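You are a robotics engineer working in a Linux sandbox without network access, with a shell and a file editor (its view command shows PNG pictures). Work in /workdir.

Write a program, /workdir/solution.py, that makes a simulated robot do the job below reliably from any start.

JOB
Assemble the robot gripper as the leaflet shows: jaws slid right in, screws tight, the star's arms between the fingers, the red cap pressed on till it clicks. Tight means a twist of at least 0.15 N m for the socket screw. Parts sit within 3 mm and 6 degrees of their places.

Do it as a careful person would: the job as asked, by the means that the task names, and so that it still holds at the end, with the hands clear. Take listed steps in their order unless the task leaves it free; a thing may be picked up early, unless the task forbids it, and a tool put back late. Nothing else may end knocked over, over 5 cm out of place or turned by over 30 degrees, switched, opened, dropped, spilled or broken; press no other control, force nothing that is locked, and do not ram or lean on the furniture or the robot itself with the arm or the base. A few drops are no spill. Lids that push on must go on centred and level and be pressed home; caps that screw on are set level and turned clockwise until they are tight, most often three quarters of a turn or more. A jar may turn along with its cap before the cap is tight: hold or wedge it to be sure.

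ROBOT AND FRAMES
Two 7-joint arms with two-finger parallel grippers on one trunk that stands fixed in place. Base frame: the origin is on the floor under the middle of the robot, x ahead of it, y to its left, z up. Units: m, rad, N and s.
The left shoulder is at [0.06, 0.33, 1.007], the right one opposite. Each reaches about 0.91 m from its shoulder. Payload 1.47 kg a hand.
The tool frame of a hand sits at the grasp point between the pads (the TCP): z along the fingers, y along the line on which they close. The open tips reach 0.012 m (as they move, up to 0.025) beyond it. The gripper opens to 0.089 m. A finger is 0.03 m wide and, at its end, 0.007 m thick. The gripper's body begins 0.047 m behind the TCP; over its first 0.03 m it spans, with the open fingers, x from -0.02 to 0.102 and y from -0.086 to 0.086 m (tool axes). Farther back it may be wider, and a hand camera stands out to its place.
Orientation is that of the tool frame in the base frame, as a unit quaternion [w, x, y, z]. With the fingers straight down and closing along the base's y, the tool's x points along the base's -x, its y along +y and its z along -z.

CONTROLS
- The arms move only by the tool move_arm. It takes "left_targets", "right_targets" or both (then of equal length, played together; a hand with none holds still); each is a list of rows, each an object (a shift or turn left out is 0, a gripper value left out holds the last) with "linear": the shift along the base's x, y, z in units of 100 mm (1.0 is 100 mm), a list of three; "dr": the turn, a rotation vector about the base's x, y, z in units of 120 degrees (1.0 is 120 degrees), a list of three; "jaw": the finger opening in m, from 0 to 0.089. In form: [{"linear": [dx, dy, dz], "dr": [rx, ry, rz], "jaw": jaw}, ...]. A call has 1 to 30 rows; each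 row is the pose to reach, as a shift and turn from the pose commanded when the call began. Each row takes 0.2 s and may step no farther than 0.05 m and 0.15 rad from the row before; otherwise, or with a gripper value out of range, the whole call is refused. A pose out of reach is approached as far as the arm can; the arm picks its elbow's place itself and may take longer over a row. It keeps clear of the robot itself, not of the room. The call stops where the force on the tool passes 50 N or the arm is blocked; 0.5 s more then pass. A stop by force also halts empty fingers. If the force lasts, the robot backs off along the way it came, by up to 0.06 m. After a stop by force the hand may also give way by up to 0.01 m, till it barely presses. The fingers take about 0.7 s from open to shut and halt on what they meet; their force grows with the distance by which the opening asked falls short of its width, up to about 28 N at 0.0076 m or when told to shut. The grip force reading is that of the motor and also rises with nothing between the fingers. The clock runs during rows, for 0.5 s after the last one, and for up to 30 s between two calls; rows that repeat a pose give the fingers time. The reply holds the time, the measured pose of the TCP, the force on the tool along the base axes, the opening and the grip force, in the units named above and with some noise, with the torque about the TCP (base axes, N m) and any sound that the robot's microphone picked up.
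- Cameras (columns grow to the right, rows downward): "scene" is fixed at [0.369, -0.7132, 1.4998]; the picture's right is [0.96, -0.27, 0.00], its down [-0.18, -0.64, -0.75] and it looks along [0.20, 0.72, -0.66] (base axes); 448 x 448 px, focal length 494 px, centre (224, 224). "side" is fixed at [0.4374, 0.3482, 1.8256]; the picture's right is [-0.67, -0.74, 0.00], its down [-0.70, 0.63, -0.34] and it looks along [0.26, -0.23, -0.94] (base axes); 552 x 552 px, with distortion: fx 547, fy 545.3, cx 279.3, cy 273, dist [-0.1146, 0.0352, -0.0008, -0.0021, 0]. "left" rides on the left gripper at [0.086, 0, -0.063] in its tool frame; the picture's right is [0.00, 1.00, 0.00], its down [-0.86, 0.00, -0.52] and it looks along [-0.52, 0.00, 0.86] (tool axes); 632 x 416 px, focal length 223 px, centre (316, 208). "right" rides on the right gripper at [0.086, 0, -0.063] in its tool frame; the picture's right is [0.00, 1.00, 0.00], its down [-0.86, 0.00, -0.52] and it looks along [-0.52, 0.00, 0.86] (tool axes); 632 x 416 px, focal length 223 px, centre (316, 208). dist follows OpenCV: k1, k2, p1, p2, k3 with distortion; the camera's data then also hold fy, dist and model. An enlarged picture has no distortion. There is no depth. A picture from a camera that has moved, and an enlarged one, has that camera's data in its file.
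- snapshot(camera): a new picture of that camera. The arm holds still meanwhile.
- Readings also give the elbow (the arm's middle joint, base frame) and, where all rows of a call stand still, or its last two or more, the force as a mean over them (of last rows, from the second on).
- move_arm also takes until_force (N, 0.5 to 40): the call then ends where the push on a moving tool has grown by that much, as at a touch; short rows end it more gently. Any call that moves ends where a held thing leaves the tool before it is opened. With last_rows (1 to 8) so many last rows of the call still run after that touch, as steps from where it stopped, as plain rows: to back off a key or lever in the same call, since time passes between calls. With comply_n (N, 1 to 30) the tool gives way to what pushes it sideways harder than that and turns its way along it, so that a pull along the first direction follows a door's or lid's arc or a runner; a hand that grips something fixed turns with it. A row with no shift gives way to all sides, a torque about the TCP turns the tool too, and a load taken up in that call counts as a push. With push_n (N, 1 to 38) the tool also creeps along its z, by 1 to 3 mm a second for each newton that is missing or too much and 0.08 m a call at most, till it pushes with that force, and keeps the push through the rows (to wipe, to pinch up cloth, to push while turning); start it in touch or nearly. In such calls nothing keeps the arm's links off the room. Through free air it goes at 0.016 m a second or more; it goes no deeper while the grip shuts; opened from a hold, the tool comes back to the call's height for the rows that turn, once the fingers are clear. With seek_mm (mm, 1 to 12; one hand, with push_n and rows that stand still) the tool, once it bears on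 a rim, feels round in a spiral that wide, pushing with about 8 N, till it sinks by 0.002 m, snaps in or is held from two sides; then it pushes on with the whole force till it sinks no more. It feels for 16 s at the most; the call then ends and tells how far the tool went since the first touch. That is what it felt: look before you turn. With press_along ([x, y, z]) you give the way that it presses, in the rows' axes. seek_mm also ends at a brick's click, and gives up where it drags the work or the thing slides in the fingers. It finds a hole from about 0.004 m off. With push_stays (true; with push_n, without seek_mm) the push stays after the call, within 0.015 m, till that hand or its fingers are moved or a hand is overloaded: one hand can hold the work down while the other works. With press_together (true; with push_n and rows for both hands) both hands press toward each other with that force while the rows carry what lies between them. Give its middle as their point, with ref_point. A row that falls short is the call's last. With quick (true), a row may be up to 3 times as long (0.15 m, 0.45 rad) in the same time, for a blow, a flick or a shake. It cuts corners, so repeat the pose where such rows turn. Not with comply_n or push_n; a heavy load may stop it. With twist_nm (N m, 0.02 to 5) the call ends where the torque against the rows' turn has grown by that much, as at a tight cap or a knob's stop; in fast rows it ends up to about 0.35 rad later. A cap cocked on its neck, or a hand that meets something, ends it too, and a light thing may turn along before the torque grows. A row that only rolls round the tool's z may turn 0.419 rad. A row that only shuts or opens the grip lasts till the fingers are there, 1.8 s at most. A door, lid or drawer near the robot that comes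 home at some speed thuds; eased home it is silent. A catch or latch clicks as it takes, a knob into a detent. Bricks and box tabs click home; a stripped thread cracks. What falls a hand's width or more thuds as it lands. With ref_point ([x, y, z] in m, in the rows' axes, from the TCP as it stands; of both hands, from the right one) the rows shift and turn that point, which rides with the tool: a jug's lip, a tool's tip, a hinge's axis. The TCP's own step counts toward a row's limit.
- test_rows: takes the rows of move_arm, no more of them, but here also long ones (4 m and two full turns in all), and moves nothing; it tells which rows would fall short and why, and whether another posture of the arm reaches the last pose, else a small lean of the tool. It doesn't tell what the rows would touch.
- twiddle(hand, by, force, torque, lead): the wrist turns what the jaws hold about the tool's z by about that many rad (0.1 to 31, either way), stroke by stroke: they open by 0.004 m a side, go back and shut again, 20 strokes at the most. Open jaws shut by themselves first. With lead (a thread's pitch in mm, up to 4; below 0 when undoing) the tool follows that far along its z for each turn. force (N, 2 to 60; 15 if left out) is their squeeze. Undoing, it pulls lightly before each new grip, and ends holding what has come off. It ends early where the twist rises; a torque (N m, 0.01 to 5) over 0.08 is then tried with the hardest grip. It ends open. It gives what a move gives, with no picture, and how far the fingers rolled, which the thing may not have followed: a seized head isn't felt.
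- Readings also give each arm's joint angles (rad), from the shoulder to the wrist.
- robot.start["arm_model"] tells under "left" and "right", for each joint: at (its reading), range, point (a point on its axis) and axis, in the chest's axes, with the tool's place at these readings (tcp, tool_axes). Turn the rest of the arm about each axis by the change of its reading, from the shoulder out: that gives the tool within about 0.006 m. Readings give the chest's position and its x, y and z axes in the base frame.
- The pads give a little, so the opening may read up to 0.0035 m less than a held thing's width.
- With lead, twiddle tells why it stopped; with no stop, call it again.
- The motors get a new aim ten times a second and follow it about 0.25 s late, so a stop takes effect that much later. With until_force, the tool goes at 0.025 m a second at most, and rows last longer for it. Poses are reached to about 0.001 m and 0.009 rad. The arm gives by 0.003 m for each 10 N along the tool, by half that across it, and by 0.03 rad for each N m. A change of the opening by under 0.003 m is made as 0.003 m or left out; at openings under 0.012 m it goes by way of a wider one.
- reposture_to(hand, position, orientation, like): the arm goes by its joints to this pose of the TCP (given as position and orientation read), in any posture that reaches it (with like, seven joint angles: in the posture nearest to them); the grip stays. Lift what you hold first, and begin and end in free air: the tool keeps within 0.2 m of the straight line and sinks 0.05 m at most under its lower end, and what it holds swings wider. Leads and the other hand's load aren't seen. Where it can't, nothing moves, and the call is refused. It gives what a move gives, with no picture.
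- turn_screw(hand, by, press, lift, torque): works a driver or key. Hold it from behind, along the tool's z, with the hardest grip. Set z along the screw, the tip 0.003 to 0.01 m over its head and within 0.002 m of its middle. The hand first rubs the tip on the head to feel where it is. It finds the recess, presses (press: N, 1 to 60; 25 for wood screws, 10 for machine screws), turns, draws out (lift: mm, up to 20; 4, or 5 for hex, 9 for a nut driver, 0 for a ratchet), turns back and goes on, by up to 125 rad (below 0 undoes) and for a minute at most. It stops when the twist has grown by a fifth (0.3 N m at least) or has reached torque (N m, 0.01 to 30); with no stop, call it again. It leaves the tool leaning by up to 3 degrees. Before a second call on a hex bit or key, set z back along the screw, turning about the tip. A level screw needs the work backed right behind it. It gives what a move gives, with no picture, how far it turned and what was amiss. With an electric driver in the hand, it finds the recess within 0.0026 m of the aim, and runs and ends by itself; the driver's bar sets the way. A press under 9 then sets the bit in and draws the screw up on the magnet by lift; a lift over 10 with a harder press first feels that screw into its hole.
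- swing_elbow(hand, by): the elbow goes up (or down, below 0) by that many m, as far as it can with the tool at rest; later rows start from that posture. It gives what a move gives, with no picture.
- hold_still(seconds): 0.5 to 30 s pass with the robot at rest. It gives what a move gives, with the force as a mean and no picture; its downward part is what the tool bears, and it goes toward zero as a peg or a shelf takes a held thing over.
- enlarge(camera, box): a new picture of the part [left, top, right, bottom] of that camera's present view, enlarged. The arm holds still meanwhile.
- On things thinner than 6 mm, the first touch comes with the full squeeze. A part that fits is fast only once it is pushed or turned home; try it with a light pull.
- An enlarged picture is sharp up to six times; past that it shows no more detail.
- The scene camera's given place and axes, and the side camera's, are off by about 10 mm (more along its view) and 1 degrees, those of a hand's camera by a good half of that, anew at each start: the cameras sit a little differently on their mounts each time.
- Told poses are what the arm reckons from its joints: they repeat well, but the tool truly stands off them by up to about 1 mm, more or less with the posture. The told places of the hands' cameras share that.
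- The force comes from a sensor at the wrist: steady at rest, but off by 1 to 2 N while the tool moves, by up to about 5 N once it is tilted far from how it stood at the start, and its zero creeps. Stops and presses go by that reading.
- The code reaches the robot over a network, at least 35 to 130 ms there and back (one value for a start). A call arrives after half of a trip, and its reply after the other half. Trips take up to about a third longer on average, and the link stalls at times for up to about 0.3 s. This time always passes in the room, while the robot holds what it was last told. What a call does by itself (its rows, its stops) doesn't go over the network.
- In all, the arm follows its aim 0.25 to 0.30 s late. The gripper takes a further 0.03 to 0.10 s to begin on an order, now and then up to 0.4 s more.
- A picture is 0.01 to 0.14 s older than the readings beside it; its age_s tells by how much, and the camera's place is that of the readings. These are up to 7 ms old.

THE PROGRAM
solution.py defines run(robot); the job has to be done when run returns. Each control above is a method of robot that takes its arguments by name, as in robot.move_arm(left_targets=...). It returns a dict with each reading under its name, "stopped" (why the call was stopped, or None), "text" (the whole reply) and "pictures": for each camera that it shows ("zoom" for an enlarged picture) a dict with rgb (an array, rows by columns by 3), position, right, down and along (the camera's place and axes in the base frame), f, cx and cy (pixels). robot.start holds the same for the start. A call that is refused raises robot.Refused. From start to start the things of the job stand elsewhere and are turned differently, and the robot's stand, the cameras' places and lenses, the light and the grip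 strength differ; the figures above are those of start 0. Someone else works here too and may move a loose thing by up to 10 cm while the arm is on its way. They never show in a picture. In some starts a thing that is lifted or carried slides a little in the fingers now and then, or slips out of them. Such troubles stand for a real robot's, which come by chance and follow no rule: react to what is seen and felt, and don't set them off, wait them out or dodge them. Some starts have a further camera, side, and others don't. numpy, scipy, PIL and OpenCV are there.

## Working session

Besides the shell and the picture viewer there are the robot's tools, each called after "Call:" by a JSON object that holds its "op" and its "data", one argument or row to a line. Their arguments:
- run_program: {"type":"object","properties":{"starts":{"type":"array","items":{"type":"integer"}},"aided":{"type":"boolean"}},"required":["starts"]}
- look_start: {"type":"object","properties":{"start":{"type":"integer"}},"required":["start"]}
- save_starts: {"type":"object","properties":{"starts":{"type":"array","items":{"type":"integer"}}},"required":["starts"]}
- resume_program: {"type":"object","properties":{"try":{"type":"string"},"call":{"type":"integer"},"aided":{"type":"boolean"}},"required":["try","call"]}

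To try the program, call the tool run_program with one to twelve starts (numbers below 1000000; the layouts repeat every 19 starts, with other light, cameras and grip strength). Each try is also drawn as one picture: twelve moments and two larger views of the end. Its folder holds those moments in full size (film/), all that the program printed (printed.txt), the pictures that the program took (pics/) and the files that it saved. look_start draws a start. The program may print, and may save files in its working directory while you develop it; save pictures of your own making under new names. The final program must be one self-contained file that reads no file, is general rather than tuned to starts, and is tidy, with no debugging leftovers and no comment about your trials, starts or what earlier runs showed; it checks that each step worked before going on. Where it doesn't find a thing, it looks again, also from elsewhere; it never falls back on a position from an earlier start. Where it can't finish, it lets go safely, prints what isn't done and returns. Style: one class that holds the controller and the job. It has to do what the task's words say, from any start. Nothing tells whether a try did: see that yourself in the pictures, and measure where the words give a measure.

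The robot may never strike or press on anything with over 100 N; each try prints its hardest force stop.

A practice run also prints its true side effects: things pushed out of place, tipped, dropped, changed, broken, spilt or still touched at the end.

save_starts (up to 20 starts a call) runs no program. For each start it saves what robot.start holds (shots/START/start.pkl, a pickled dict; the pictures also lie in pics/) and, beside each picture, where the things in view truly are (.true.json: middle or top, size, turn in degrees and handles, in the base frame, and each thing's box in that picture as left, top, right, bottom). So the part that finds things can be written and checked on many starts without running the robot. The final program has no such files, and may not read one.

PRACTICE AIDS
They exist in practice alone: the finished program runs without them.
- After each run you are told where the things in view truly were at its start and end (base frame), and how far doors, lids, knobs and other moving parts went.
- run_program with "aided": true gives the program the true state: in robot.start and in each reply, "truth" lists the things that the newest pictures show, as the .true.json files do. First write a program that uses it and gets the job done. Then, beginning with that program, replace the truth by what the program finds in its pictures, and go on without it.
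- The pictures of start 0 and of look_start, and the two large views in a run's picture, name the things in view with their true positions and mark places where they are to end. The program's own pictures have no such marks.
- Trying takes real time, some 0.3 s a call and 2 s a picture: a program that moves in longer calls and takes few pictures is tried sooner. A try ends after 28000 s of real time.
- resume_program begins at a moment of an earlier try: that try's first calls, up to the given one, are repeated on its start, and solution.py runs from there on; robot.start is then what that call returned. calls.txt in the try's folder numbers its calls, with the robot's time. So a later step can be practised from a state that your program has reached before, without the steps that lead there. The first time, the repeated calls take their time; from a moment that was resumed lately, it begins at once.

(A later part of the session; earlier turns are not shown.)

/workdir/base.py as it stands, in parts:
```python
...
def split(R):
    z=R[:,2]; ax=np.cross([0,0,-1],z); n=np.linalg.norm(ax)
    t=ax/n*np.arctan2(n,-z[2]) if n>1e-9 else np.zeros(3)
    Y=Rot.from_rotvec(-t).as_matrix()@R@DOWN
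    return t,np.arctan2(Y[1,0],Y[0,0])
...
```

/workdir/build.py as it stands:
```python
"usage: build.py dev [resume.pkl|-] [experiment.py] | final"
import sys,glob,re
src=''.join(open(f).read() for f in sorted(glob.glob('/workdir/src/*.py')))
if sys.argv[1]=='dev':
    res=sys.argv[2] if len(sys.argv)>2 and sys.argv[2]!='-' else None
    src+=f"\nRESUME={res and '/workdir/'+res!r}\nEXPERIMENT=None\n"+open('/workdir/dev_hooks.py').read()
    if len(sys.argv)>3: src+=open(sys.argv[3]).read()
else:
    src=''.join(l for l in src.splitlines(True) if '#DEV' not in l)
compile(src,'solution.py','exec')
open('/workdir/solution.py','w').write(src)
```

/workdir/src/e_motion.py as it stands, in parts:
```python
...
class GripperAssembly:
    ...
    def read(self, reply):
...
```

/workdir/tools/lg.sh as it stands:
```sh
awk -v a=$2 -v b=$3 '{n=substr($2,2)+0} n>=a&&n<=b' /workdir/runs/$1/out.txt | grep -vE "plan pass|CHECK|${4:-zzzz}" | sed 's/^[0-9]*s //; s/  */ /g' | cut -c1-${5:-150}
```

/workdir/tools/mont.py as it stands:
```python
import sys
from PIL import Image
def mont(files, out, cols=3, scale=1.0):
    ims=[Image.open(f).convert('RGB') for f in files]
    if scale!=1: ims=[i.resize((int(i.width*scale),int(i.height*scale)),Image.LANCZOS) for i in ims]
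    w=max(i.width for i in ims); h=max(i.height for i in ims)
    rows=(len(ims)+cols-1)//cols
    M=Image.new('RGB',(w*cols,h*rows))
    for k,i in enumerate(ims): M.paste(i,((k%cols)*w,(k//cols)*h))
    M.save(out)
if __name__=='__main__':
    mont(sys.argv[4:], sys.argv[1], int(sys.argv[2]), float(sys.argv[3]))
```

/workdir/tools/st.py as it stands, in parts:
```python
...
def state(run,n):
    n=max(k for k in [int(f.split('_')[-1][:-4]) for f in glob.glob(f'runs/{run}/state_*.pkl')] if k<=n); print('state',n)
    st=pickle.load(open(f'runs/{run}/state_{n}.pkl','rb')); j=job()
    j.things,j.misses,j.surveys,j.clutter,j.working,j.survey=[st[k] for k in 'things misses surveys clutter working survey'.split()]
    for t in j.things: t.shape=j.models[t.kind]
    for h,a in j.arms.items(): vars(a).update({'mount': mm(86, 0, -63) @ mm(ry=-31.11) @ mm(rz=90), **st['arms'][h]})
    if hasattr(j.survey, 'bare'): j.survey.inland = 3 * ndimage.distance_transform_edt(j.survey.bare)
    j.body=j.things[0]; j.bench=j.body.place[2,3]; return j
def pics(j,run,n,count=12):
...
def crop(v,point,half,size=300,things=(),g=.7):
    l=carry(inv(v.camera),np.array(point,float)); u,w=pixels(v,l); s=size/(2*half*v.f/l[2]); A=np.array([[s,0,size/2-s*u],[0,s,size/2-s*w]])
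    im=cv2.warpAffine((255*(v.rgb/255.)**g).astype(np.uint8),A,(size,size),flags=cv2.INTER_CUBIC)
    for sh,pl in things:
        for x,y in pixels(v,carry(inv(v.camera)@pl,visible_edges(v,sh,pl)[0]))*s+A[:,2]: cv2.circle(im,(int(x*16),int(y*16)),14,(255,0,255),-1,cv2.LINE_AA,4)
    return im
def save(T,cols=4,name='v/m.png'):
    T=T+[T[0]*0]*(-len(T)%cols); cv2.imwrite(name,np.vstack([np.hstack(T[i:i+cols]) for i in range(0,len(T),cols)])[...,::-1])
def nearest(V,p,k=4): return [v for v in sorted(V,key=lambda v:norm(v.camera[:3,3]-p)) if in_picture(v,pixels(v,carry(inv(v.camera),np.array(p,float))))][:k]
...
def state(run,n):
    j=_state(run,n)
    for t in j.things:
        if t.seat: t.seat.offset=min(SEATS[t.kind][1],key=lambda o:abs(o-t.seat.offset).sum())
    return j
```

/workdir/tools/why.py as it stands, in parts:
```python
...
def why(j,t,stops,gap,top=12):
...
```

Call:
{"op": "run_program", "data": {
  "starts": [5,7,8,13]
}}

```text
start 5: the program ran to its end; ended at 1102 s after 436 calls; force stops 0; side effects: none; picture: runs/032_start5/film.png
truly, at the start (base frame, m): bronze guide sleeve middle [0.589, 0.022, 0.752], turned -10.0 degrees; piston middle [0.562, 0.166, 0.796], turned 78.0 degrees; blue chip cover middle [0.555, -0.188, 0.748], turned 154.0 degrees; black base jaw middle [0.375, 0.152, 0.755], turned 133.0 degrees; dowel pin middle [0.42, -0.339, 0.751], turned 56.0 degrees; aluminium finger middle [0.467, 0.194, 0.771], turned 23.0 degrees; black base jaw middle [0.315, 0.273, 0.755], turned 41.0 degrees; dowel pin middle [0.536, -0.376, 0.751], turned -71.0 degrees; aluminium finger middle [0.514, 0.25, 0.771], turned 99.0 degrees; black base jaw middle [0.31, 0.344, 0.755], turned -139.0 degrees; dowel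 pin middle [0.368, -0.134, 0.751], turned -117.0 degrees; aluminium finger middle [0.483, 0.309, 0.771], turned -95.0 degrees; brass pusher star middle [0.417, -0.382, 0.747], turned -68.0 degrees; socket screw middle [0.365, -0.205, 0.758], turned -90.0 degrees; socket screw middle [0.365, -0.245, 0.758], turned -90.0 degrees; socket screw middle [0.365, -0.285, 0.758], turned -90.0 degrees
truly, at the end (base frame, m): bronze guide sleeve middle [0.589, 0.022, 0.752], turned -10.0 degrees; piston middle [0.562, 0.166, 0.796], turned 78.0 degrees; blue chip cover middle [0.569, -0.2, 0.748], turned 154.0 degrees; black base jaw middle [0.375, 0.152, 0.755], turned 133.0 degrees; dowel pin middle [0.403, -0.359, 0.745], turned -68.0 degrees; aluminium finger middle [0.467, 0.194, 0.771], turned 23.0 degrees; black base jaw middle [0.315, 0.273, 0.755], turned 41.0 degrees; dowel pin middle [0.536, -0.376, 0.751], turned -71.0 degrees; aluminium finger middle [0.514, 0.25, 0.771], turned 99.0 degrees; black base jaw middle [0.31, 0.344, 0.755], turned -139.0 degrees; dowel pin middle [0.367, -0.149, 0.745], turned 175.0 degrees; aluminium finger middle [0.483, 0.309, 0.771], turned -95.0 degrees; brass pusher star middle [0.417, -0.382, 0.747], turned -68.0 degrees; socket screw middle [0.365, -0.205, 0.758], turned -90.0 degrees; socket screw middle [0.365, -0.245, 0.758], turned -90.0 degrees; socket screw middle [0.365, -0.285, 0.758], turned -90.0 degrees
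Setback: the key is not where it was
The gripper is assembled.
The gripper is assembled.
The gripper is assembled.

start 7: the program ran to its end; ended at 612 s after 242 calls; force stops 0; side effects: none; picture: runs/032_start7/film.png
truly, at the start (base frame, m): bronze guide sleeve middle [0.581, -0.009, 0.752], turned 73.0 degrees; piston middle [0.828, 0.218, 0.796], turned 16.0 degrees; blue chip cover middle [0.84, 0.05, 0.748], turned -2.0 degrees; black base jaw middle [0.596, 0.126, 0.755], turned -10.0 degrees; dowel pin middle [0.538, -0.309, 0.751], turned -124.0 degrees; aluminium finger middle [0.729, 0.123, 0.771], turned 11.0 degrees; black base jaw middle [0.59, 0.204, 0.755], turned 143.0 degrees; dowel pin middle [0.497, -0.101, 0.751], turned 97.0 degrees; aluminium finger middle [0.746, 0.232, 0.771], turned 100.0 degrees; black base jaw middle [0.626, 0.299, 0.755], turned -105.0 degrees; dowel pin middle [0.76, -0.296, 0.751], turned -64.0 degrees; aluminium finger middle [0.71, 0.339, 0.771], turned -120.0 degrees; brass pusher star middle [0.701, -0.406, 0.747], turned -92.0 degrees; socket screw middle [0.615, -0.255, 0.758], turned -90.0 degrees; socket screw middle [0.615, -0.295, 0.758], turned -90.0 degrees; socket screw middle [0.615, -0.335, 0.758], turned -90.0 degrees
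truly, at the end (base frame, m): bronze guide sleeve middle [0.581, -0.009, 0.752], turned 73.0 degrees; piston middle [0.828, 0.218, 0.796], turned 16.0 degrees; blue chip cover middle [0.84, 0.05, 0.748], turned -2.0 degrees; black base jaw middle [0.596, 0.126, 0.755], turned -10.0 degrees; dowel pin middle [0.538, -0.309, 0.751], turned -124.0 degrees; aluminium finger middle [0.729, 0.123, 0.771], turned 11.0 degrees; black base jaw middle [0.59, 0.204, 0.755], turned 143.0 degrees; dowel pin middle [0.497, -0.101, 0.751], turned 97.0 degrees; aluminium finger middle [0.746, 0.232, 0.771], turned 100.0 degrees; black base jaw middle [0.626, 0.299, 0.755], turned -105.0 degrees; dowel pin middle [0.76, -0.296, 0.751], turned -64.0 degrees; aluminium finger middle [0.71, 0.339, 0.771], turned -120.0 degrees; brass pusher star middle [0.701, -0.406, 0.747], turned -92.0 degrees; socket screw middle [0.615, -0.255, 0.758], turned -90.0 degrees; socket screw middle [0.615, -0.295, 0.758], turned -90.0 degrees; socket screw middle [0.615, -0.335, 0.758], turned -90.0 degrees
Setback: no key is in sight and within reach
Setback: no key is in sight and within reach
Setback: no key is in sight and within reach
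Setback: no key is in sight and within reach
Not done: key

start 8: the program ran to its end; ended at 1305 s after 561 calls; force stops 0; side effects: none; picture: runs/032_start8/film.png
truly, at the start (base frame, m): bronze guide sleeve middle [0.687, 0.053, 0.752], turned 21.0 degrees; piston middle [0.725, 0.188, 0.796], turned -73.0 degrees; blue chip cover middle [0.685, -0.076, 0.748], turned -169.0 degrees; black base jaw middle [0.506, 0.116, 0.755], turned -15.0 degrees; dowel pin middle [0.381, 0.083, 0.751], turned 159.0 degrees; aluminium finger middle [0.569, 0.179, 0.771], turned -32.0 degrees; black base jaw middle [0.466, 0.22, 0.755], turned 115.0 degrees; dowel pin middle [0.431, -0.146, 0.751], turned 88.0 degrees; aluminium finger middle [0.552, 0.245, 0.771], turned 91.0 degrees; black base jaw middle [0.445, 0.344, 0.755], turned -150.0 degrees; dowel pin middle [0.61, -0.363, 0.751], turned 59.0 degrees; aluminium finger middle [0.568, 0.38, 0.771], turned 43.0 degrees; brass pusher star middle [0.526, -0.392, 0.747], turned -77.0 degrees; socket screw middle [0.465, -0.205, 0.758], turned -90.0 degrees; socket screw middle [0.465, -0.245, 0.758], turned -90.0 degrees; socket screw middle [0.47, -0.307, 0.756], turned -120.0 degrees
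truly, at the end (base frame, m): bronze guide sleeve middle [0.687, 0.053, 0.752], turned 21.0 degrees; piston middle [0.725, 0.188, 0.796], turned -73.0 degrees; blue chip cover middle [0.685, -0.076, 0.748], turned -169.0 degrees; black base jaw middle [0.506, 0.116, 0.755], turned -15.0 degrees; dowel pin middle [0.381, 0.083, 0.751], turned 159.0 degrees; aluminium finger middle [0.569, 0.179, 0.771], turned -32.0 degrees; black base jaw middle [0.466, 0.22, 0.755], turned 115.0 degrees; dowel pin middle [0.431, -0.146, 0.751], turned 88.0 degrees; aluminium finger middle [0.552, 0.245, 0.771], turned 91.0 degrees; black base jaw middle [0.445, 0.344, 0.755], turned -150.0 degrees; dowel pin middle [0.601, -0.365, 0.745], turned -61.0 degrees; aluminium finger middle [0.568, 0.38, 0.771], turned 43.0 degrees; brass pusher star middle [0.526, -0.392, 0.747], turned -77.0 degrees; socket screw middle [0.465, -0.205, 0.758], turned -90.0 degrees; socket screw middle [0.465, -0.245, 0.758], turned -90.0 degrees; socket screw middle [0.47, -0.307, 0.756], turned -120.0 degrees
The gripper is assembled.
Setback: the key sits askew in the fingers
The gripper is assembled.
The gripper is assembled.

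start 13: the program ran to its end; ended at 631 s after 222 calls; force stops 0; side effects: none; picture: runs/032_start13/film.png
truly, at the start (base frame, m): bronze guide sleeve middle [0.485, -0.026, 0.752], turned -166.0 degrees; piston middle [0.64, 0.213, 0.796], turned -175.0 degrees; blue chip cover middle [0.697, -0.29, 0.748], turned -131.0 degrees; black base jaw middle [0.561, -0.039, 0.755], turned -2.0 degrees; dowel pin middle [0.522, -0.462, 0.751], turned -138.0 degrees; aluminium finger middle [0.492, 0.039, 0.771], turned -16.0 degrees; black base jaw middle [0.398, 0.008, 0.755], turned 99.0 degrees; dowel pin middle [0.524, -0.38, 0.751], turned 117.0 degrees; aluminium finger middle [0.644, 0.116, 0.771], turned 153.0 degrees; black base jaw middle [0.457, 0.166, 0.755], turned -156.0 degrees; dowel pin middle [0.344, -0.442, 0.751], turned 99.0 degrees; aluminium finger middle [0.539, 0.178, 0.771], turned -33.0 degrees; brass pusher star middle [0.53, -0.522, 0.747], turned -77.0 degrees; socket screw middle [0.465, -0.355, 0.758], turned -90.0 degrees; socket screw middle [0.465, -0.395, 0.758], turned -90.0 degrees; socket screw middle [0.465, -0.435, 0.758], turned -90.0 degrees
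truly, at the end (base frame, m): bronze guide sleeve middle [0.485, -0.026, 0.752], turned -166.0 degrees; piston middle [0.64, 0.213, 0.796], turned -175.0 degrees; blue chip cover middle [0.697, -0.29, 0.748], turned -131.0 degrees; black base jaw middle [0.561, -0.039, 0.755], turned -2.0 degrees; dowel pin middle [0.522, -0.462, 0.751], turned -138.0 degrees; aluminium finger middle [0.492, 0.039, 0.771], turned -16.0 degrees; black base jaw middle [0.398, 0.008, 0.755], turned 99.0 degrees; dowel pin middle [0.524, -0.38, 0.751], turned 117.0 degrees; aluminium finger middle [0.644, 0.116, 0.771], turned 153.0 degrees; black base jaw middle [0.457, 0.166, 0.755], turned -156.0 degrees; dowel pin middle [0.344, -0.442, 0.751], turned 99.0 degrees; aluminium finger middle [0.539, 0.178, 0.771], turned -33.0 degrees; brass pusher star middle [0.53, -0.522, 0.747], turned -77.0 degrees; socket screw middle [0.465, -0.355, 0.758], turned -90.0 degrees; socket screw middle [0.465, -0.395, 0.758], turned -90.0 degrees; socket screw middle [0.465, -0.435, 0.758], turned -90.0 degrees
Setback: no key is in sight and within reach
Setback: no key is in sight and within reach
Setback: there is no way to take hold of the key
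Setback: no key is in sight and within reach
Not done: key
```

```bash
cd /workdir; for s in 5 7 8 13; do echo == $s; sh tools/lg.sh 032_start$s 55 700 "bearings|way |found [^k]|inspect [^k]|sunk|locate|closed|before|tip|grip" 100 | sed 's/insert \(.\)[a-z]* \[[^ ]* [^ ]* \([^ ]*\) .*/i\1 \2/; s/inspect key .*\] /insp /' | tr '\n' ';'; echo; done
```

```text
== 5
#59 insp 0.62 0.0213;#66 INJECT key 0.45 [0.515 -0.145 0.821];#97 insp 0.40 0.0166;#97 found key 0.56 0.31 [0.374 -0.087 0.863] -0.99;#102 insp 0.26 0.29;#102 found key 0.45 -0.15 [0.825 0.579 0.737] 0.0620;#106 insp 0.35 162.48;#106 found key 0.38 0.20 [0.792 0.502 0.744] 0.98;#128 FIT key [0.374 -0.087 0.863] -0.99;#132 insp 0.41 0.0490;#132 plan right 7.74 0.0050 0.77 120.00 True;#135 SETBACK the key is not where it was ;#166 insp 0.40 0.52;#166 found key 0.57 0.31 [0.374 -0.087 0.862] -0.99;#187 FIT key [0.374 -0.087 0.862] -0.99;#191 insp 0.30 0.14;#191 plan right 8.04 0.0050 1.00 120.00 True;#204 FIT key [0.666 -0.329 0.750] 0.0674;#209 insp 0.69 4.27;#209 plan right 3.42 0.0100 0.48 30.00 False;#221 iT 43.4;#227 iT 43.5;#233 iF -1.3;#241 insp 0.62 0.30;#248 INJECT key 0.50 [0.508 -0.130 0.821];#275 found key 0.81 0.81 [0.492 -0.227 0.744] 0.0620;#281 FIT key [0.492 -0.227 0.744] 0.0620;#285 insp 0.65 3.71;#285 plan right 5.69 0.0100 0.37 90.00 True;#297 FIT key [0.657 -0.328 0.744] 0.0640;#302 insp 0.70 4.08;#302 plan right 3.41 0.0100 0.48 30.00 False;#314 iT 43.2;#320 iF 0.34;#328 insp 0.60 0.0145;#335 INJECT key 0.23 [0.536 -0.210 0.821];#361 found key 0.77 0.77 [0.318 -0.374 0.744] 0.0620;#387 FIT key [0.318 -0.374 0.744] 0.0620;#391 insp 0.61 0.38;#391 plan right 5.87 0.0050 0.36 75.00 True;#403 FIT key [0.658 -0.329 0.744] 0.0655;#408 insp 0.70 4.13;#408 plan right 3.43 0.0100 0.48 30.00 False;#420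 iT 43.4;#426 iT 43.6;#432 iF -1.1;
== 7
#70 insp 0.60 0.13;#77 INJECT key 0.59 [0.750 -0.156 0.822];#108 insp 0.15 0.0397;#108 found key 0.36 0.0696 [0.780 -0.163 0.746] 0.0620;#120 SETBACK no key is in sight and within reach ;#159 SETBACK no key is in sight and within reach ;#189 insp 0.15 0.0374;#189 found key 0.33 0.0538 [0.780 -0.163 0.746] 0.0620;#202 SETBACK no key is in sight and within reach ;#241 SETBACK no key is in sight and within reach ;
== 8
#63 insp 0.62 0.26;#70 INJECT key 0.18 [0.643 -0.223 0.822];#96 found key 0.79 0.79 [0.500 -0.271 0.744] 0.0620;#129 FIT key [0.500 -0.271 0.744] 0.0620;#134 insp 0.65 3.60;#134 plan right 4.90 0.0065 0.38 60.00 False;#147 iF -0.1;#149 FIT key [0.665 -0.273 0.745] 1.00;#154 insp 0.56 0.69;#154 plan right 0.84 0.0130 0.29 7.00 False;#166 iF 1.4;#175 insp 0.69 0.0817;#182 INJECT key 0.45 [0.614 -0.145 0.821];#213 insp 0.75 19.28;#213 found key 0.57 0.74 [0.591 -0.216 0.743] 0.18;#265 FIT key [0.591 -0.216 0.743] 0.18;#269 insp 0.71 0.0330;#269 plan right 5.93 0.0050 0.36 75.00 True;#281 FIT key [0.529 -0.309 0.745] 0.0627;#286 insp 0.59 3.37;#286 plan right 4.22 0.0100 0.32 45.00 False;#295 SETBACK the key sits askew in the fingers ;#327 found key 0.81 0.81 [0.620 -0.264 0.745] 0.0620;#369 FIT key [0.620 -0.264 0.745] 0.0620;#374 insp 0.69 3.47;#374 plan right 5.80 0.0065 0.41 105.00 True;#386 FIT key [0.560 -0.175 0.752] 0.0650;#390 insp 0.64 8.13;#390 plan right 3.95 0.0100 0.32 45.00 False;#403 iT 43.6;#409 iT 43.5;#415 iF -0.9;#417 FIT key [0.664 -0.274 0.744] 1.00;#422 insp 0.57 0.98;#422 plan right 0.88 0.0130 0.29 7.00 False;#434 iF 1.5;#442 insp 0.66 0.0036;#449 INJECT key 0.0455 [0.659 -0.263 0.821];#475 found key 0.83 0.83 [0.650 -0.340 0.745] 0.0620;#504 FIT key [0.650 -0.340 0.745] 0.0620;#508 insp 0.53 0.21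;#508 plan right 4.03 0.0100 0.32 45.00 False;#520 iT 43.4;#526 iT 43.3;#532 iF -1.0;#534 FIT key [0.664 -0.273 0.743] 1.00;#539 insp 0.62 0.88;#539 plan right 0.88 0.0130 0.29 7.00 False;#551 iT 41.1;#557 iF 1.1;
== 13
#59 insp 0.69 0.15;#66 INJECT key 0.55 [0.606 -0.268 0.812];#96 insp 0.22 157.56;#96 found key 0.41 0.11 [0.897 0.337 0.741] 1.00;#105 SETBACK no key is in sight and within reach ;#134 insp 0.47 170.91;#134 found key 0.58 0.0197 [0.780 -0.195 0.754] 0.31;#139 insp 0.47 13.99;#139 found key 0.38 -0.16 [0.853 -0.174 0.848] -0.91;#139 SETBACK no key is in sight and within reach ;#168 insp 0.30 0.13;#168 found key 0.53 0.21 [0.905 0.380 0.864] -0.99;#178 FIT key [0.905 0.380 0.864] -0.99;#183 insp 0.31 118.32;#213 insp 0.39 4.09;#213 found key 0.44 -0.0066 [0.813 -0.100 0.747] 0.31;#217 insp 0.25 6.06;#217 found key 0.34 -0.34 [0.863 -0.176 0.847] -0.79;#221 SETBACK no key is in sight and within reach ;
```

```bash
cd /workdir && cat > /tmp/t3.py <<'EOF'
exec(open('tools/why.py').read().split("\nif __name__")[0])
T=[]
for run,n,p in (('032_start7',104,(0.84,-0.14,0.75)),('032_start13',92,(0.82,-0.17,0.75)),('030_start17',945,(0.74,-0.03,0.75))):
    j=state(run,n+30); print(j.body.place[:3,3])
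    V=pics(j,run,n); T+=[crop(v,p,0.15,330) for v in nearest(V,np.array(p),4)]
save(T)
EOF
python3 /tmp/t3.py; python3 tools/mont.py v/m2.png 3 0.6 runs/032_start8/o029[3-5]_*.jpg runs/032_start5/o013[25]_*.jpg; sh tools/lg.sh 032_start8 286 300 way; cat tools/drops.py
```

```text
state 120
[ 0.709 -0.051  0.739]
state 105
[ 0.56 -0.15  0.74]
state 945
[ 0.559 -0.05   0.739]
#286 inspect key [0.2 -0.6 3.4] 0.59 3.37
#286 sunk 0.89 0.0000
#286 plan right 4.22 0.0100 0.32 45.00 False
#289 before [0.07 0.30 -0.13 0.04 0.00 -0.04] 0.78
#291 closed 0.0759 0.0760 [-1.3 -0.2 4.5] [0.7 -0.2 -1.6 0.1 -0.1 0.1]
#295 tip [-0.4 -9.2 -5.0 -4.2 0.8 -0.6] 0.0946
#295 SETBACK the key sits askew in the fingers 
#298 tip [-0.4 -8.7 -5.0 -3.8 0.7 -0.5] 0.0833
import glob,re,sys
for d in sorted(glob.glob('runs/0*')):
    if int(d[5:8])<int(sys.argv[1]): continue
    try: out=open(d+'/out.txt').read().splitlines(); rep=open(d+'/replies.txt').read().splitlines()
    except FileNotFoundError: continue
    for l in rep:
        if 'left the tool' in l:
            n=int(l.split()[1]); h='left' if 'left_targets' in l else 'right'
            pos=re.search(h+r'_position: (\[.*?\])',l)[1]
            kind=[o.split()[3] for o in out if ' FIT ' in o and int(o.split()[1][1:])<n][-1]
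            sb=[o for o in out if 'slipped' in o and int(o.split()[1][1:])>=n][:1]
            kind=sb[0].split()[4] if sb else kind
            after=[' '.join(o.split()[5:]) for o in out if f'found {kind}' in o and n<int(o.split()[1][1:])<n+70][:3]
            print(d[5:],n,kind,pos,'->',after)
```

View /workdir/v/m.png

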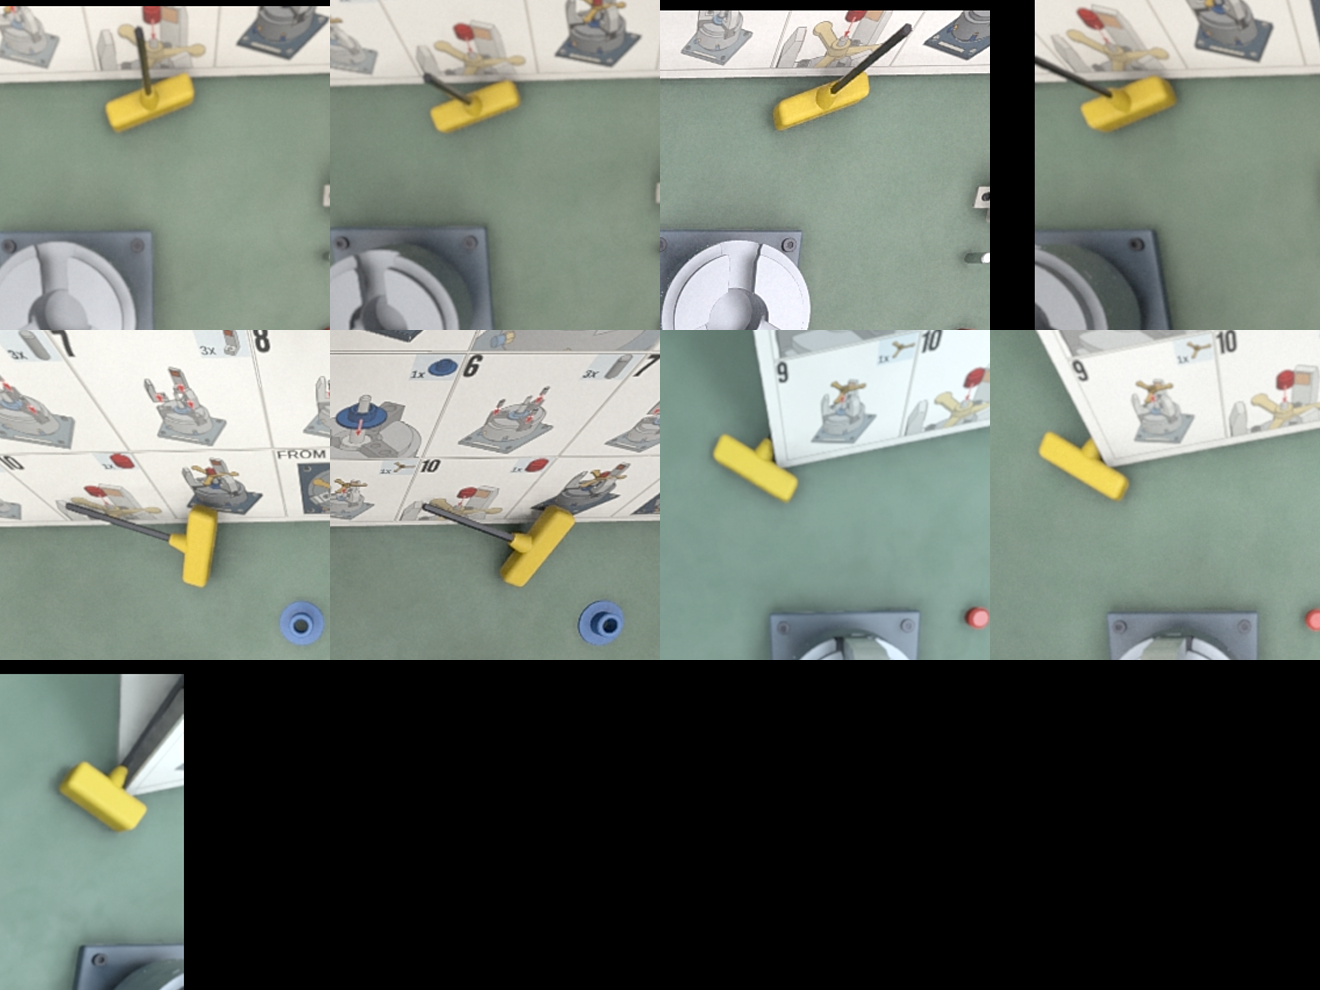

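```bash
cd /workdir && python3 build.py dev && wc -l solution.py src/*.py && ls runs | tail -5 && df -h . | tail -1
```

```text
  2370 solution.py
   336 src/a_geom.py
   207 src/b_models.py
   178 src/c_fit.py
   350 src/d_find.py
   319 src/e_motion.py
   281 src/f_survey.py
   231 src/g_handle.py
   398 src/h_job.py
  4670 total
031_start18
032_start13
032_start5
032_start7
032_start8
/dev/vda        252G  9.9G   72G  13% /
```

```bash
cd /workdir && cat src/h_job.py
```

```text
    # ------------------------------------------------------------ the key

    def sweep(self, arm, grip, screw):
        """The key's yaws from which and to which an arm can turn it clockwise over a screw."""
        over = carry(screw.place, UP * (SCREW_HEAD + 0.01))
        yaws = heading(over - arm.shoulder) - heading(inv(grip)[:3, 0]) + np.arange(126, -127, -2) * DEG
        runs = ndimage.label(np.isfinite(self.strain(arm, np.array([pose(over, UP * yaw) for yaw in yaws]) @ inv(grip))))[0]
        return yaws[runs == np.bincount(runs)[1:].argmax() + 1][[0, -1]] if runs.any() else yaws[[0, 0]]

    def plan_key(self, key):
        """Holds the handle by its ends, leaning no more than it takes to reach the screws with long strokes."""
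        best = Record(cost=np.inf)
        for arm, start, pitch in itertools.product(self.arms.values(), alike(key.shape, key.place), range(0, 37, 2)):
            tool = mm(z=108, rz=90) @ FINGERS_DOWN @ mm(ry=pitch) @ pose(UP * (0.019 - tip_reach(0.076)))
            grasp = Record(tool=tool, width=0.076, depth=0.038)
            sixths = np.array([(np.ptp(self.sweep(arm, inv(tool), screw)) - 10 * DEG) // HEX
                               for screw in self.each("screw") if not screw.tight])
            if sixths.min() > 0:
                cost = (6 * (1 / sixths).sum() + 0.02 * pitch
                        + self.exact_crowding(grasp, (None, start), self.scene(key), 6 * MM)[0]
                        + self.strain(arm, np.array([start, raised(start, 0.065)]) @ tool).max())
                if cost < best.cost:
                    best = Record(cost=cost, arm=arm, grasp=grasp, gap=6 * MM, start=start,
                                  likeness=inv(start) @ key.place)
        if np.isinf(best.cost):
            raise RuntimeError("there is no way to reach the screws with the key")
        return best

    def measure_key(self, arm, view):
        """Measures how the key sits in the fingers: its swing by the tip in a close view, its slide by the handle."""
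        key = arm.tool @ arm.grip
        wide = self.look_at(arm, arm.held.shape, key)
        for slides, swings in ((range(-4, 15, 2), range(-15, 16)), ([0], range(-2, 3))):
            key = best_of(fit_place([wide], arm.held.shape, raised(key, -slide * MM), (0.4, 2, 2, 0, 0, 1),
                                    (1, 0.5, 0.25), axes=key) for slide in slides)[0]
            starts = [key @ KEY_HANDLE @ mm(rx=angle) @ inv(KEY_HANDLE) for angle in swings]
            key, match = best_of(fit_place([view], self.models["tip"], start, (0, 0, 0, 0.7, 0.7, 0),
                                           (1, 0.5, 0.25, 0.12), axes=start @ KEY_HANDLE) for start in starts)
        self.note("  tip", self.apart(key, arm.tool @ arm.grip, key), match) #DEV
        self.show([view], self.models["tip"], key); self.show([wide], arm.held.shape, key) #DEV
        if match < 0.38:
            raise RuntimeError("the key sits askew in the fingers")
        arm.grip = inv(arm.tool) @ key

    def sight_socket(self, arm, screw):
        """Measures the key's tip and, in the same picture, the place and turn of the screw's socket."""
        view = self.look(arm, np.r_[carry(arm.tool @ arm.grip, square(0.018, 0.018)),
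                                    carry(raised(screw.place, 0.024), square(0.01, 0.01))])
        self.measure_key(arm, view)
        others = self.scene(screw)
        head, match = fit_place([view], screw.shape, screw.place, (2, 2, 0, 0, 0, 0), (1.5, 0.7, 0.3, 0.15), others)
        if match < 0.3:
            raise RuntimeError("the screw is not where it was")
        before = screw.place #DEV
        screw.place, hexagon = best_of(fit_place([view], self.models["socket"], start, (0, 0, 0.3, 0, 0, 15), (0.3, 0.15, 0.1),
                                        others + [(screw.shape, head)]) for start in spun(head, 4, period=HEX))
        self.note("  socket", self.apart(np.eye(4), before, screw.place), match, hexagon) #DEV
        self.show([view], self.models["socket"], screw.place, others + [(screw.shape, head)]) #DEV
        screw.place[:3, 3] = head[:3, 3]

    def turn_key(self, arm, angle, shift=0 * UP, **options):
        """Turns the key about the upright through its tip. Gives why it stopped, or None."""
        aim, count = self.aim(arm), int(abs(angle) / 0.14) + 1
        return self.play(arm, [nudged(aim, shift * share, UP * angle * share, (aim @ arm.grip)[:3, 3])
                               for share in np.arange(1, count + 1) / count], **options)

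    def engage(self, arm, screw):
        """Lowers the key's tip to the socket's floor, rubbing it round if it stands on the rim.
        Tells whether it is in."""
        head = carry(screw.place, UP * SCREW_HEAD)
        depth, rim = -3 * MM, 0
        for radius in (0, 0.6 * MM, 1.2 * MM):
            spots = [head + (x, y, -depth - 1 * MM) for x, y in arc(radius, 0, 400, count=11 if radius else 1)]
            poses = [nudged(self.shifted_to(arm, spot), turn=UP * 0.14 * np.sin(k * np.pi / 2), pivot=spot)
                     for k, spot in enumerate(spots)]
            poses += [self.shifted_to(arm, head - UP * each) for each in np.arange(depth + MM, SOCKET + 7 * MM, MM)]
            self.play(arm, poses, until_force=7 if radius else 4)
            depth = head[2] - (arm.tool @ arm.grip)[2, 3]
            self.note("   engage", radius, ((arm.tool @ arm.grip)[:3, 3] - head) / MM, arm.force, bool(self.reply["stopped"])) #DEV
            rim = min(rim, depth)
            if depth > rim + 0.6 * SOCKET:
                return depth < 1.6 * SOCKET
        return False

    def stroke(self, arm, screw):
        """Sets the key into a screw and turns it as far as the arm can, or till the screw is tight; meanwhile it
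        keeps the jaw from creeping out of its slot. Tells whether the key went in."""
        first, last = self.sweep(arm, arm.grip, screw)
        if first - last < HEX + 5 * DEG:
            raise RuntimeError("the key can't be turned as it is held")

        def over(height):
            yaw = first - (first - heading(screw.place[:3, 0])) % HEX
            return pose(carry(screw.place, UP * (SCREW_HEAD + height)), UP * yaw) @ inv(arm.grip)

        def yaw_at(tool):
            return (first + last) / 2 + wrap(heading((tool @ arm.grip)[:3, 0]) - (first + last) / 2)

        for _ in range(2):
            self.turn_key(arm, yaw_at(over(0)) - yaw_at(self.aim(arm)))
            self.arrive(arm, pose(over(0)[:3, 0] * (-0.006, -0.006, 0)) @ over(KEY_HOVER))
            self.sight_socket(arm, screw)
            if abs(yaw_at(over(0)) - yaw_at(arm.tool)) < HEX / 2:
                break
        self.arrive(arm, over(KEY_HOVER), over(0.003), step=0.012)
        engaged = self.engage(arm, screw)
        if engaged:
            screw.place[2, 3] += ((arm.tool @ arm.grip - screw.place)[2, 3] + SOCKET - SCREW_HEAD) / 2
            start = yaw_at(self.aim(arm))
            inward = (self.body.place - screw.place)[:3, 3] * (1, 1, 0)
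            inward *= np.clip(norm(inward) - SCREW_CIRCLE, 0, 1.2 * MM) / norm(inward)
            sink = SCREW_LEAD * (start - last) - 0.5 * MM
            stopped = self.turn_key(arm, last - start, inward - UP * sink, twist_nm=0.2)
            turned = start - yaw_at(arm.tool) - BACKLASH
            screw.place = nudged(screw.place, inward / 2 - UP * SCREW_LEAD * turned, -UP * turned)
            self.note("   turned", self.astray(screw) / MM, turned / DEG, bool(stopped), arm.force, arm.torque, ((arm.tool @ arm.grip)[:3, 3] - carry(screw.place, UP * SCREW_HEAD)) / MM) #DEV
            twist = 0
            for _ in range(5 if stopped else 0):
                self.turn_key(arm, -3 * DEG)
                twist = arm.torque[2]
                self.note("   twist", arm.torque, arm.force, self.sounds()) #DEV
                if twist > TIGHT:
                    break
            screw.tight = twist > TIGHT
            self.turn_key(arm, BACKLASH + 0.15 * twist)
        self.go(arm, raised(self.aim(arm), 0.008), step=0.002)
        self.note("   out", arm.force) #DEV
        self.go(arm, self.shifted_to(arm, carry(screw.place, UP * (SCREW_HEAD + KEY_HOVER))), step=0.015)
        return engaged

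    def tighten(self, arm, screw, grip):
        """Drives a screw home stroke by stroke. Breaks off once the key has slid far from the given grip."""
        middle = np.mean(self.sweep(arm, arm.grip, screw))
        self.travel(arm, pose(carry(screw.place, UP * (SCREW_HEAD + KEY_HOVER)), UP * middle) @ inv(arm.grip))
        self.take_bearings(arm)
        misses = 0
        for _ in range(60):
            misses = 0 if self.stroke(arm, screw) else misses + 1
            if screw.tight or separation(arm.grip @ KEY_HANDLE, grip @ KEY_HANDLE) > 0.02:
                return
            if misses > 4:
                raise RuntimeError("the key does not go into the screw")
        raise RuntimeError("the screw does not get tight")

    def tighten_screws(self):
        """Takes the key from its holder, tightens the screws and puts it back."""
        key = self.each("key")[0]
        plan = self.plan_key(key)
        self.inspect(plan.arm, key, lean_and_yaw(plan.start @ plan.grasp.tool)[1])
        plan = self.plan_key(key)
        arm, seat = plan.arm, key.seat
        self.take(key, plan)
        key.seat, key.fitted, grip = None, False, arm.grip
        self.lift(arm, seat.depth + 0.005)
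        for screw in self.each("screw"):
            if not screw.tight:
                self.tighten(arm, screw, grip)
                self.checkpoint("screw") #DEV
            if not screw.tight:
                break
        self.put(arm, seat)
        self.review()

    # ------------------------------------------------------------ the leaflet's steps

    def seats(self, kind):
        """The seats for this kind of part that are still empty."""
        host, offsets, depth, _ = SEATS.get(kind, (None, [], 0, 0))
        taken = [thing.seat for thing in self.each(kind) if thing.seat]
        return [Record(kind=kind, host=thing, offset=offset, depth=depth * MM)
                for thing in self.each(host) for offset in offsets
                if not any(seat.host is thing and seat.offset is offset for seat in taken)]

    @staticmethod
    def astray(thing):
        """How far a fitted thing is off its seat: along the seat's x, y and z, and turned about its z."""
        error = inv(thing.seat.host.place @ thing.seat.offset) @ thing.place
        folds = thing.shape.folds
        return np.r_[error[:3, 3], wrap(heading(error[:3, 0]), 2 * np.pi / folds) if folds else 0]

    def press(self, arm, force, way):
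        """Presses straight down in small steps till it clicks or the force or the way is spent, and eases off again.
        The arm gives sideways under the load, which each step sets right. Tells whether it clicked."""
        aim, tool, free = self.aim(arm), arm.tool, arm.force
        for _ in range(round(way / PRESS_STEP)):
            self.go(arm, pose((tool - arm.tool)[:3, 3] * (1.5, 1.5, 0) - UP * PRESS_STEP) @ self.aim(arm))
            self.note("  press", arm.force - free, (arm.tool - tool)[:3, 3] / MM, self.sounds()) #DEV
            clicked = any(word in self.reply["text"].partition("heard:")[2] for word in ("snap", "click"))
            if clicked or arm.force[2] - free[2] > force:
                break
        self.go(arm, raised(aim, (arm.tool - aim)[2, 3]), step=0.008)
        return clicked

    def poke(self, spot, yaw, force):
        """Presses on a spot with the shut fingers. Tells whether it clicked or the fingers got down to the spot."""
        arm = self.arms[self.working]
        facing = heading(spot - arm.shoulder) + np.pi
        tool = self.within_reach(arm, tool_pose(spot + UP * 0.06, facing + wrap(yaw - facing, np.pi)))
        tool[:3, 3] += spot - carry(tool, UP * tip_reach(0))
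        tool = raised(tool, 7 * MM * norm(tool[:2, 2]))
        self.set_opening(arm, 0)
        self.travel(arm, raised(tool, 0.03))
        self.take_bearings(arm)
        self.go(arm, raised(tool, 0.02))
        done = self.press(arm, force, 0.034) or (arm.tool - tool)[2, 3] < 2 * MM
        self.note("  pressed", done, (arm.tool - tool)[:3, 3] / MM) #DEV
        self.go(arm, raised(tool, 0.03))
        return done

    def press_cap(self, cap):
        """Presses a cap that has not clicked once more."""
        cap.tight = self.poke(carry(cap.seat.host.place @ cap.seat.offset, UP * cap.shape.high[2]), 0, 32)
        if not cap.tight:
            raise RuntimeError("the cap does not click")

    def tap_sleeve(self, sleeve):
        """Taps a sleeve that has stuck in the bore on its rim, at each slot in turn, till it drops."""
        slots = [self.body.place @ mm(rz=angle) for angle in THIRDS]
        for slot in sorted(slots, key=lambda slot: slot[:3, 0] @ sleeve.place[:3, 2]):
            if self.strayed(sleeve):
                self.poke(carry(slot, np.array([9, 0, 83]) * MM), heading(slot[:3, 0]), 5)
                self.review()

    def put(self, arm, seat):
        """Fits the held thing, lets go of it and checks that it sits right."""
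        thing = arm.held
        self.insert(arm, seat)
        thing.seat, thing.fitted = seat, True
        if thing.kind == "cap":
            thing.tight = self.press(arm, 26, 0.055)
        self.let_go(arm)
        thing.place = seat.host.place @ seat.offset
        if self.locate([self.look_at(arm, thing.shape, thing.place)], thing) < 0.35 or self.strayed(thing):
            self.review()

    def fit_part(self, kind):
        """Takes the handiest loose part of a kind to its seat, or to where it can be gripped anew."""
        seats, plans = self.seats(kind), []
        for thing in self.each(kind, fitted=False):
            with contextlib.suppress(RuntimeError):
                plans.append((self.plan(thing, seats), thing))
        if not plans:
            raise RuntimeError(f"no {kind} is in sight and within reach")
        plan, thing = min(plans, key=lambda each: each[0].cost + 0.5 * (each[0].arm.name != self.working))
        self.note("FIT", kind, thing.place[:3, 3], thing.place[2, 2]) #DEV
        self.inspect(plan.arm, thing, lean_and_yaw(plan.start @ plan.grasp.tool)[1])
        plan = self.plan(thing, seats, plan.arm)
        self.note("  plan", plan.arm.name, plan.cost, plan.grasp.depth, plan.grasp.cost, np.arccos(-plan.grasp.tool[2, 2]) / DEG, plan.seat is None) #DEV
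        self.take(thing, plan)
        self.lift(plan.arm)
        if plan.final:
            self.put(plan.arm, plan.seat)
        else:
            self.leave(plan.arm, plan.seat, plan.end)

    # ------------------------------------------------------------ checking and mending

    def strayed(self, thing):
        """Whether a part that can slide or turn on its seat has done so, or one that is to drop has not."""
        outward, _, high, turn = self.astray(thing)
        strays = {"sleeve": high > 6 * MM, "jaw": outward > 1.8 * MM, "star": abs(turn) > 3 * DEG}
        return strays.get(thing.kind, False)

    def finger_on(self, jaw):
        return next((finger for finger in self.each("finger", fitted=True) if finger.seat.host is jaw), None)

    def review(self):
        """Measures the assembly from three sides, and strikes from it what is no longer there."""
        arm, views = self.arms[self.working], []
        middle = carry(self.body.place, UP * 0.11)
        for turn in (-1.8, 0, 1.8):
            self.travel(arm, self.viewpoint(arm, middle, heading(middle - arm.shoulder) + np.pi + turn, 0))
            views.append(self.take_bearings(arm))
        for kind in ("sleeve", "piston", "finger", "jaw", "cover", "dowel", "screw", "star", "cap"):
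            for thing in self.each(kind, fitted=True):
                if not (thing.seat.host.fitted and self.is_there(views, thing)):
                    self.note("  LOST", kind) #DEV
                    thing.seat, thing.fitted, self.stock_known = None, False, False
        self.reviewed = True

    def is_there(self, views, thing):
        """Measures a fitted part anew. One that the views hardly show counts as there if it is locked in."""
        host = thing.seat.host
        locked = {"sleeve": self.each("piston", fitted=True), "piston": self.each("jaw", fitted=True),
                  "cover": self.each("finger", fitted=True), "jaw": self.finger_on(thing), "dowel": self.finger_on(host)}
        if locked.get(thing.kind):
            return True
        if thing.kind == "screw":
            thing.place[:2, 3] = (host.place @ thing.seat.offset)[:2, 3]
        match = self.locate(views, thing, wide=True)
        if thing.kind == "finger":
            slide = self.astray(thing)[0] / MM
            host.place = host.place @ mm(slide - np.clip(slide, -0.8, 0.8))
        return match > 0.28 or thing.tight

    def set_right(self, thing):
        """Grips a part that has strayed on its seat (a jaw by its finger) and slides or turns it home."""
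        mend = thing.seat.host.place @ thing.seat.offset @ inv(thing.place)
        handle = self.finger_on(thing) or thing
        goal = mend @ handle.place
        plan = self.plan(handle, [])
        plan.likeness = inv(plan.start) @ handle.place
        self.note("MEND", thing.kind, self.astray(thing) / MM) #DEV
        arm = plan.arm
        self.travel(arm, self.aloft(arm, plan.start @ plan.grasp.tool))
        self.take_bearings(arm)
        self.take(handle, plan)
        self.move(arm, goal @ mm(-0.6 * (thing.kind == "jaw")) @ inv(arm.grip), step=1 * MM, until_force=6)
        self.let_go(arm)
        self.displace(thing, mend)
        handle.place = goal
        self.review()

    def free_hand(self):
        """Gets rid of what the working hand still holds, in the best way that is left."""
        arm = self.arms[self.working]
        for way in (self.let_go,) if arm.held and arm.held.fitted else (self.put_aside, self.lay_down):
            if arm.held:
                with contextlib.suppress(RuntimeError):
                    way(arm)
        if arm.held:
            raise RuntimeError(f"the {arm.held.kind} can't be put down")

    # ------------------------------------------------------------ the whole job

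    def prepare(self):
        self.things = []
        for arm in self.arms.values():
            self.reposture(arm, arm.park)
            self.set_opening(arm, 0.03)
        self.find_body()
        self.calibrate()

    def withdraw(self):
        """Takes the working hand clear, empty."""
        arm = self.arms[self.working]
        if arm.held:
            self.move(arm, raised(self.aim(arm), -0.2), step=0.005, until_force=3)
            self.let_go(arm)
        self.park(arm)

    def steps_left(self):
        """What is still to do, in its order, as (words, action)."""
        steps = []
        for kind in SEATS:
            if len(self.each(kind, fitted=True)) < STOCK[kind]:
                steps.append((f"put the {kind} in place", functools.partial(self.fit_part, kind)))
            mend = self.tap_sleeve if kind == "sleeve" else self.set_right
            steps += [(f"set the {kind} right", functools.partial(mend, thing))
                      for thing in self.each(kind, fitted=True) if self.reviewed and self.strayed(thing)]
            if kind == "key" and sum(screw.tight for screw in self.each("screw")) < STOCK["screw"]:
                steps.append(("tighten the screws", self.tighten_screws))
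        steps += [("press the cap home", functools.partial(self.press_cap, cap))
                  for cap in self.each("cap", fitted=True) if not cap.tight]
        if not self.reviewed:
            steps.append(("check the assembly", self.review))
        return steps

    def work(self):
        for _ in range(MOST_STEPS):
            if self.reply["clock"] > 6000: break #DEV
            if not self.steps_left() or self.setbacks > MOST_SETBACKS:
                break
            try:
                self.advance()
            except Exception as trouble:
                print(f"Setback: {trouble}")
                self.note("SETBACK", trouble, "" if type(trouble) is RuntimeError else traceback.format_exc()[-900:]) #DEV
                self.setbacks, self.stock_known = self.setbacks + 1, False
        for finish in (self.free_hand, self.withdraw):
                finish()
        left = [words for words, _ in self.steps_left()]
        print("Not done: " + ", ".join(left) if left else "The gripper is assembled.")

    def advance(self):
        """Takes the next step; after a setback, it first finds out how things stand."""
        if self.bench is None:
            self.prepare()
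        self.free_hand()
        if abs(self.arms[self.working].joints[2]) > 0.9:
            self.park(self.arms[self.working])
        if self.stock_known:
            _, action = self.steps_left()[0]
            self.reviewed = False
            action()
            self.setbacks = 0
        else:
            if self.each("sleeve", fitted=True) and not self.reviewed:
                self.review()
            self.take_stock()
            self.stock_known = True
        self.checkpoint("step") #DEV


def run(robot):
    GripperAssembly(robot).work()
```

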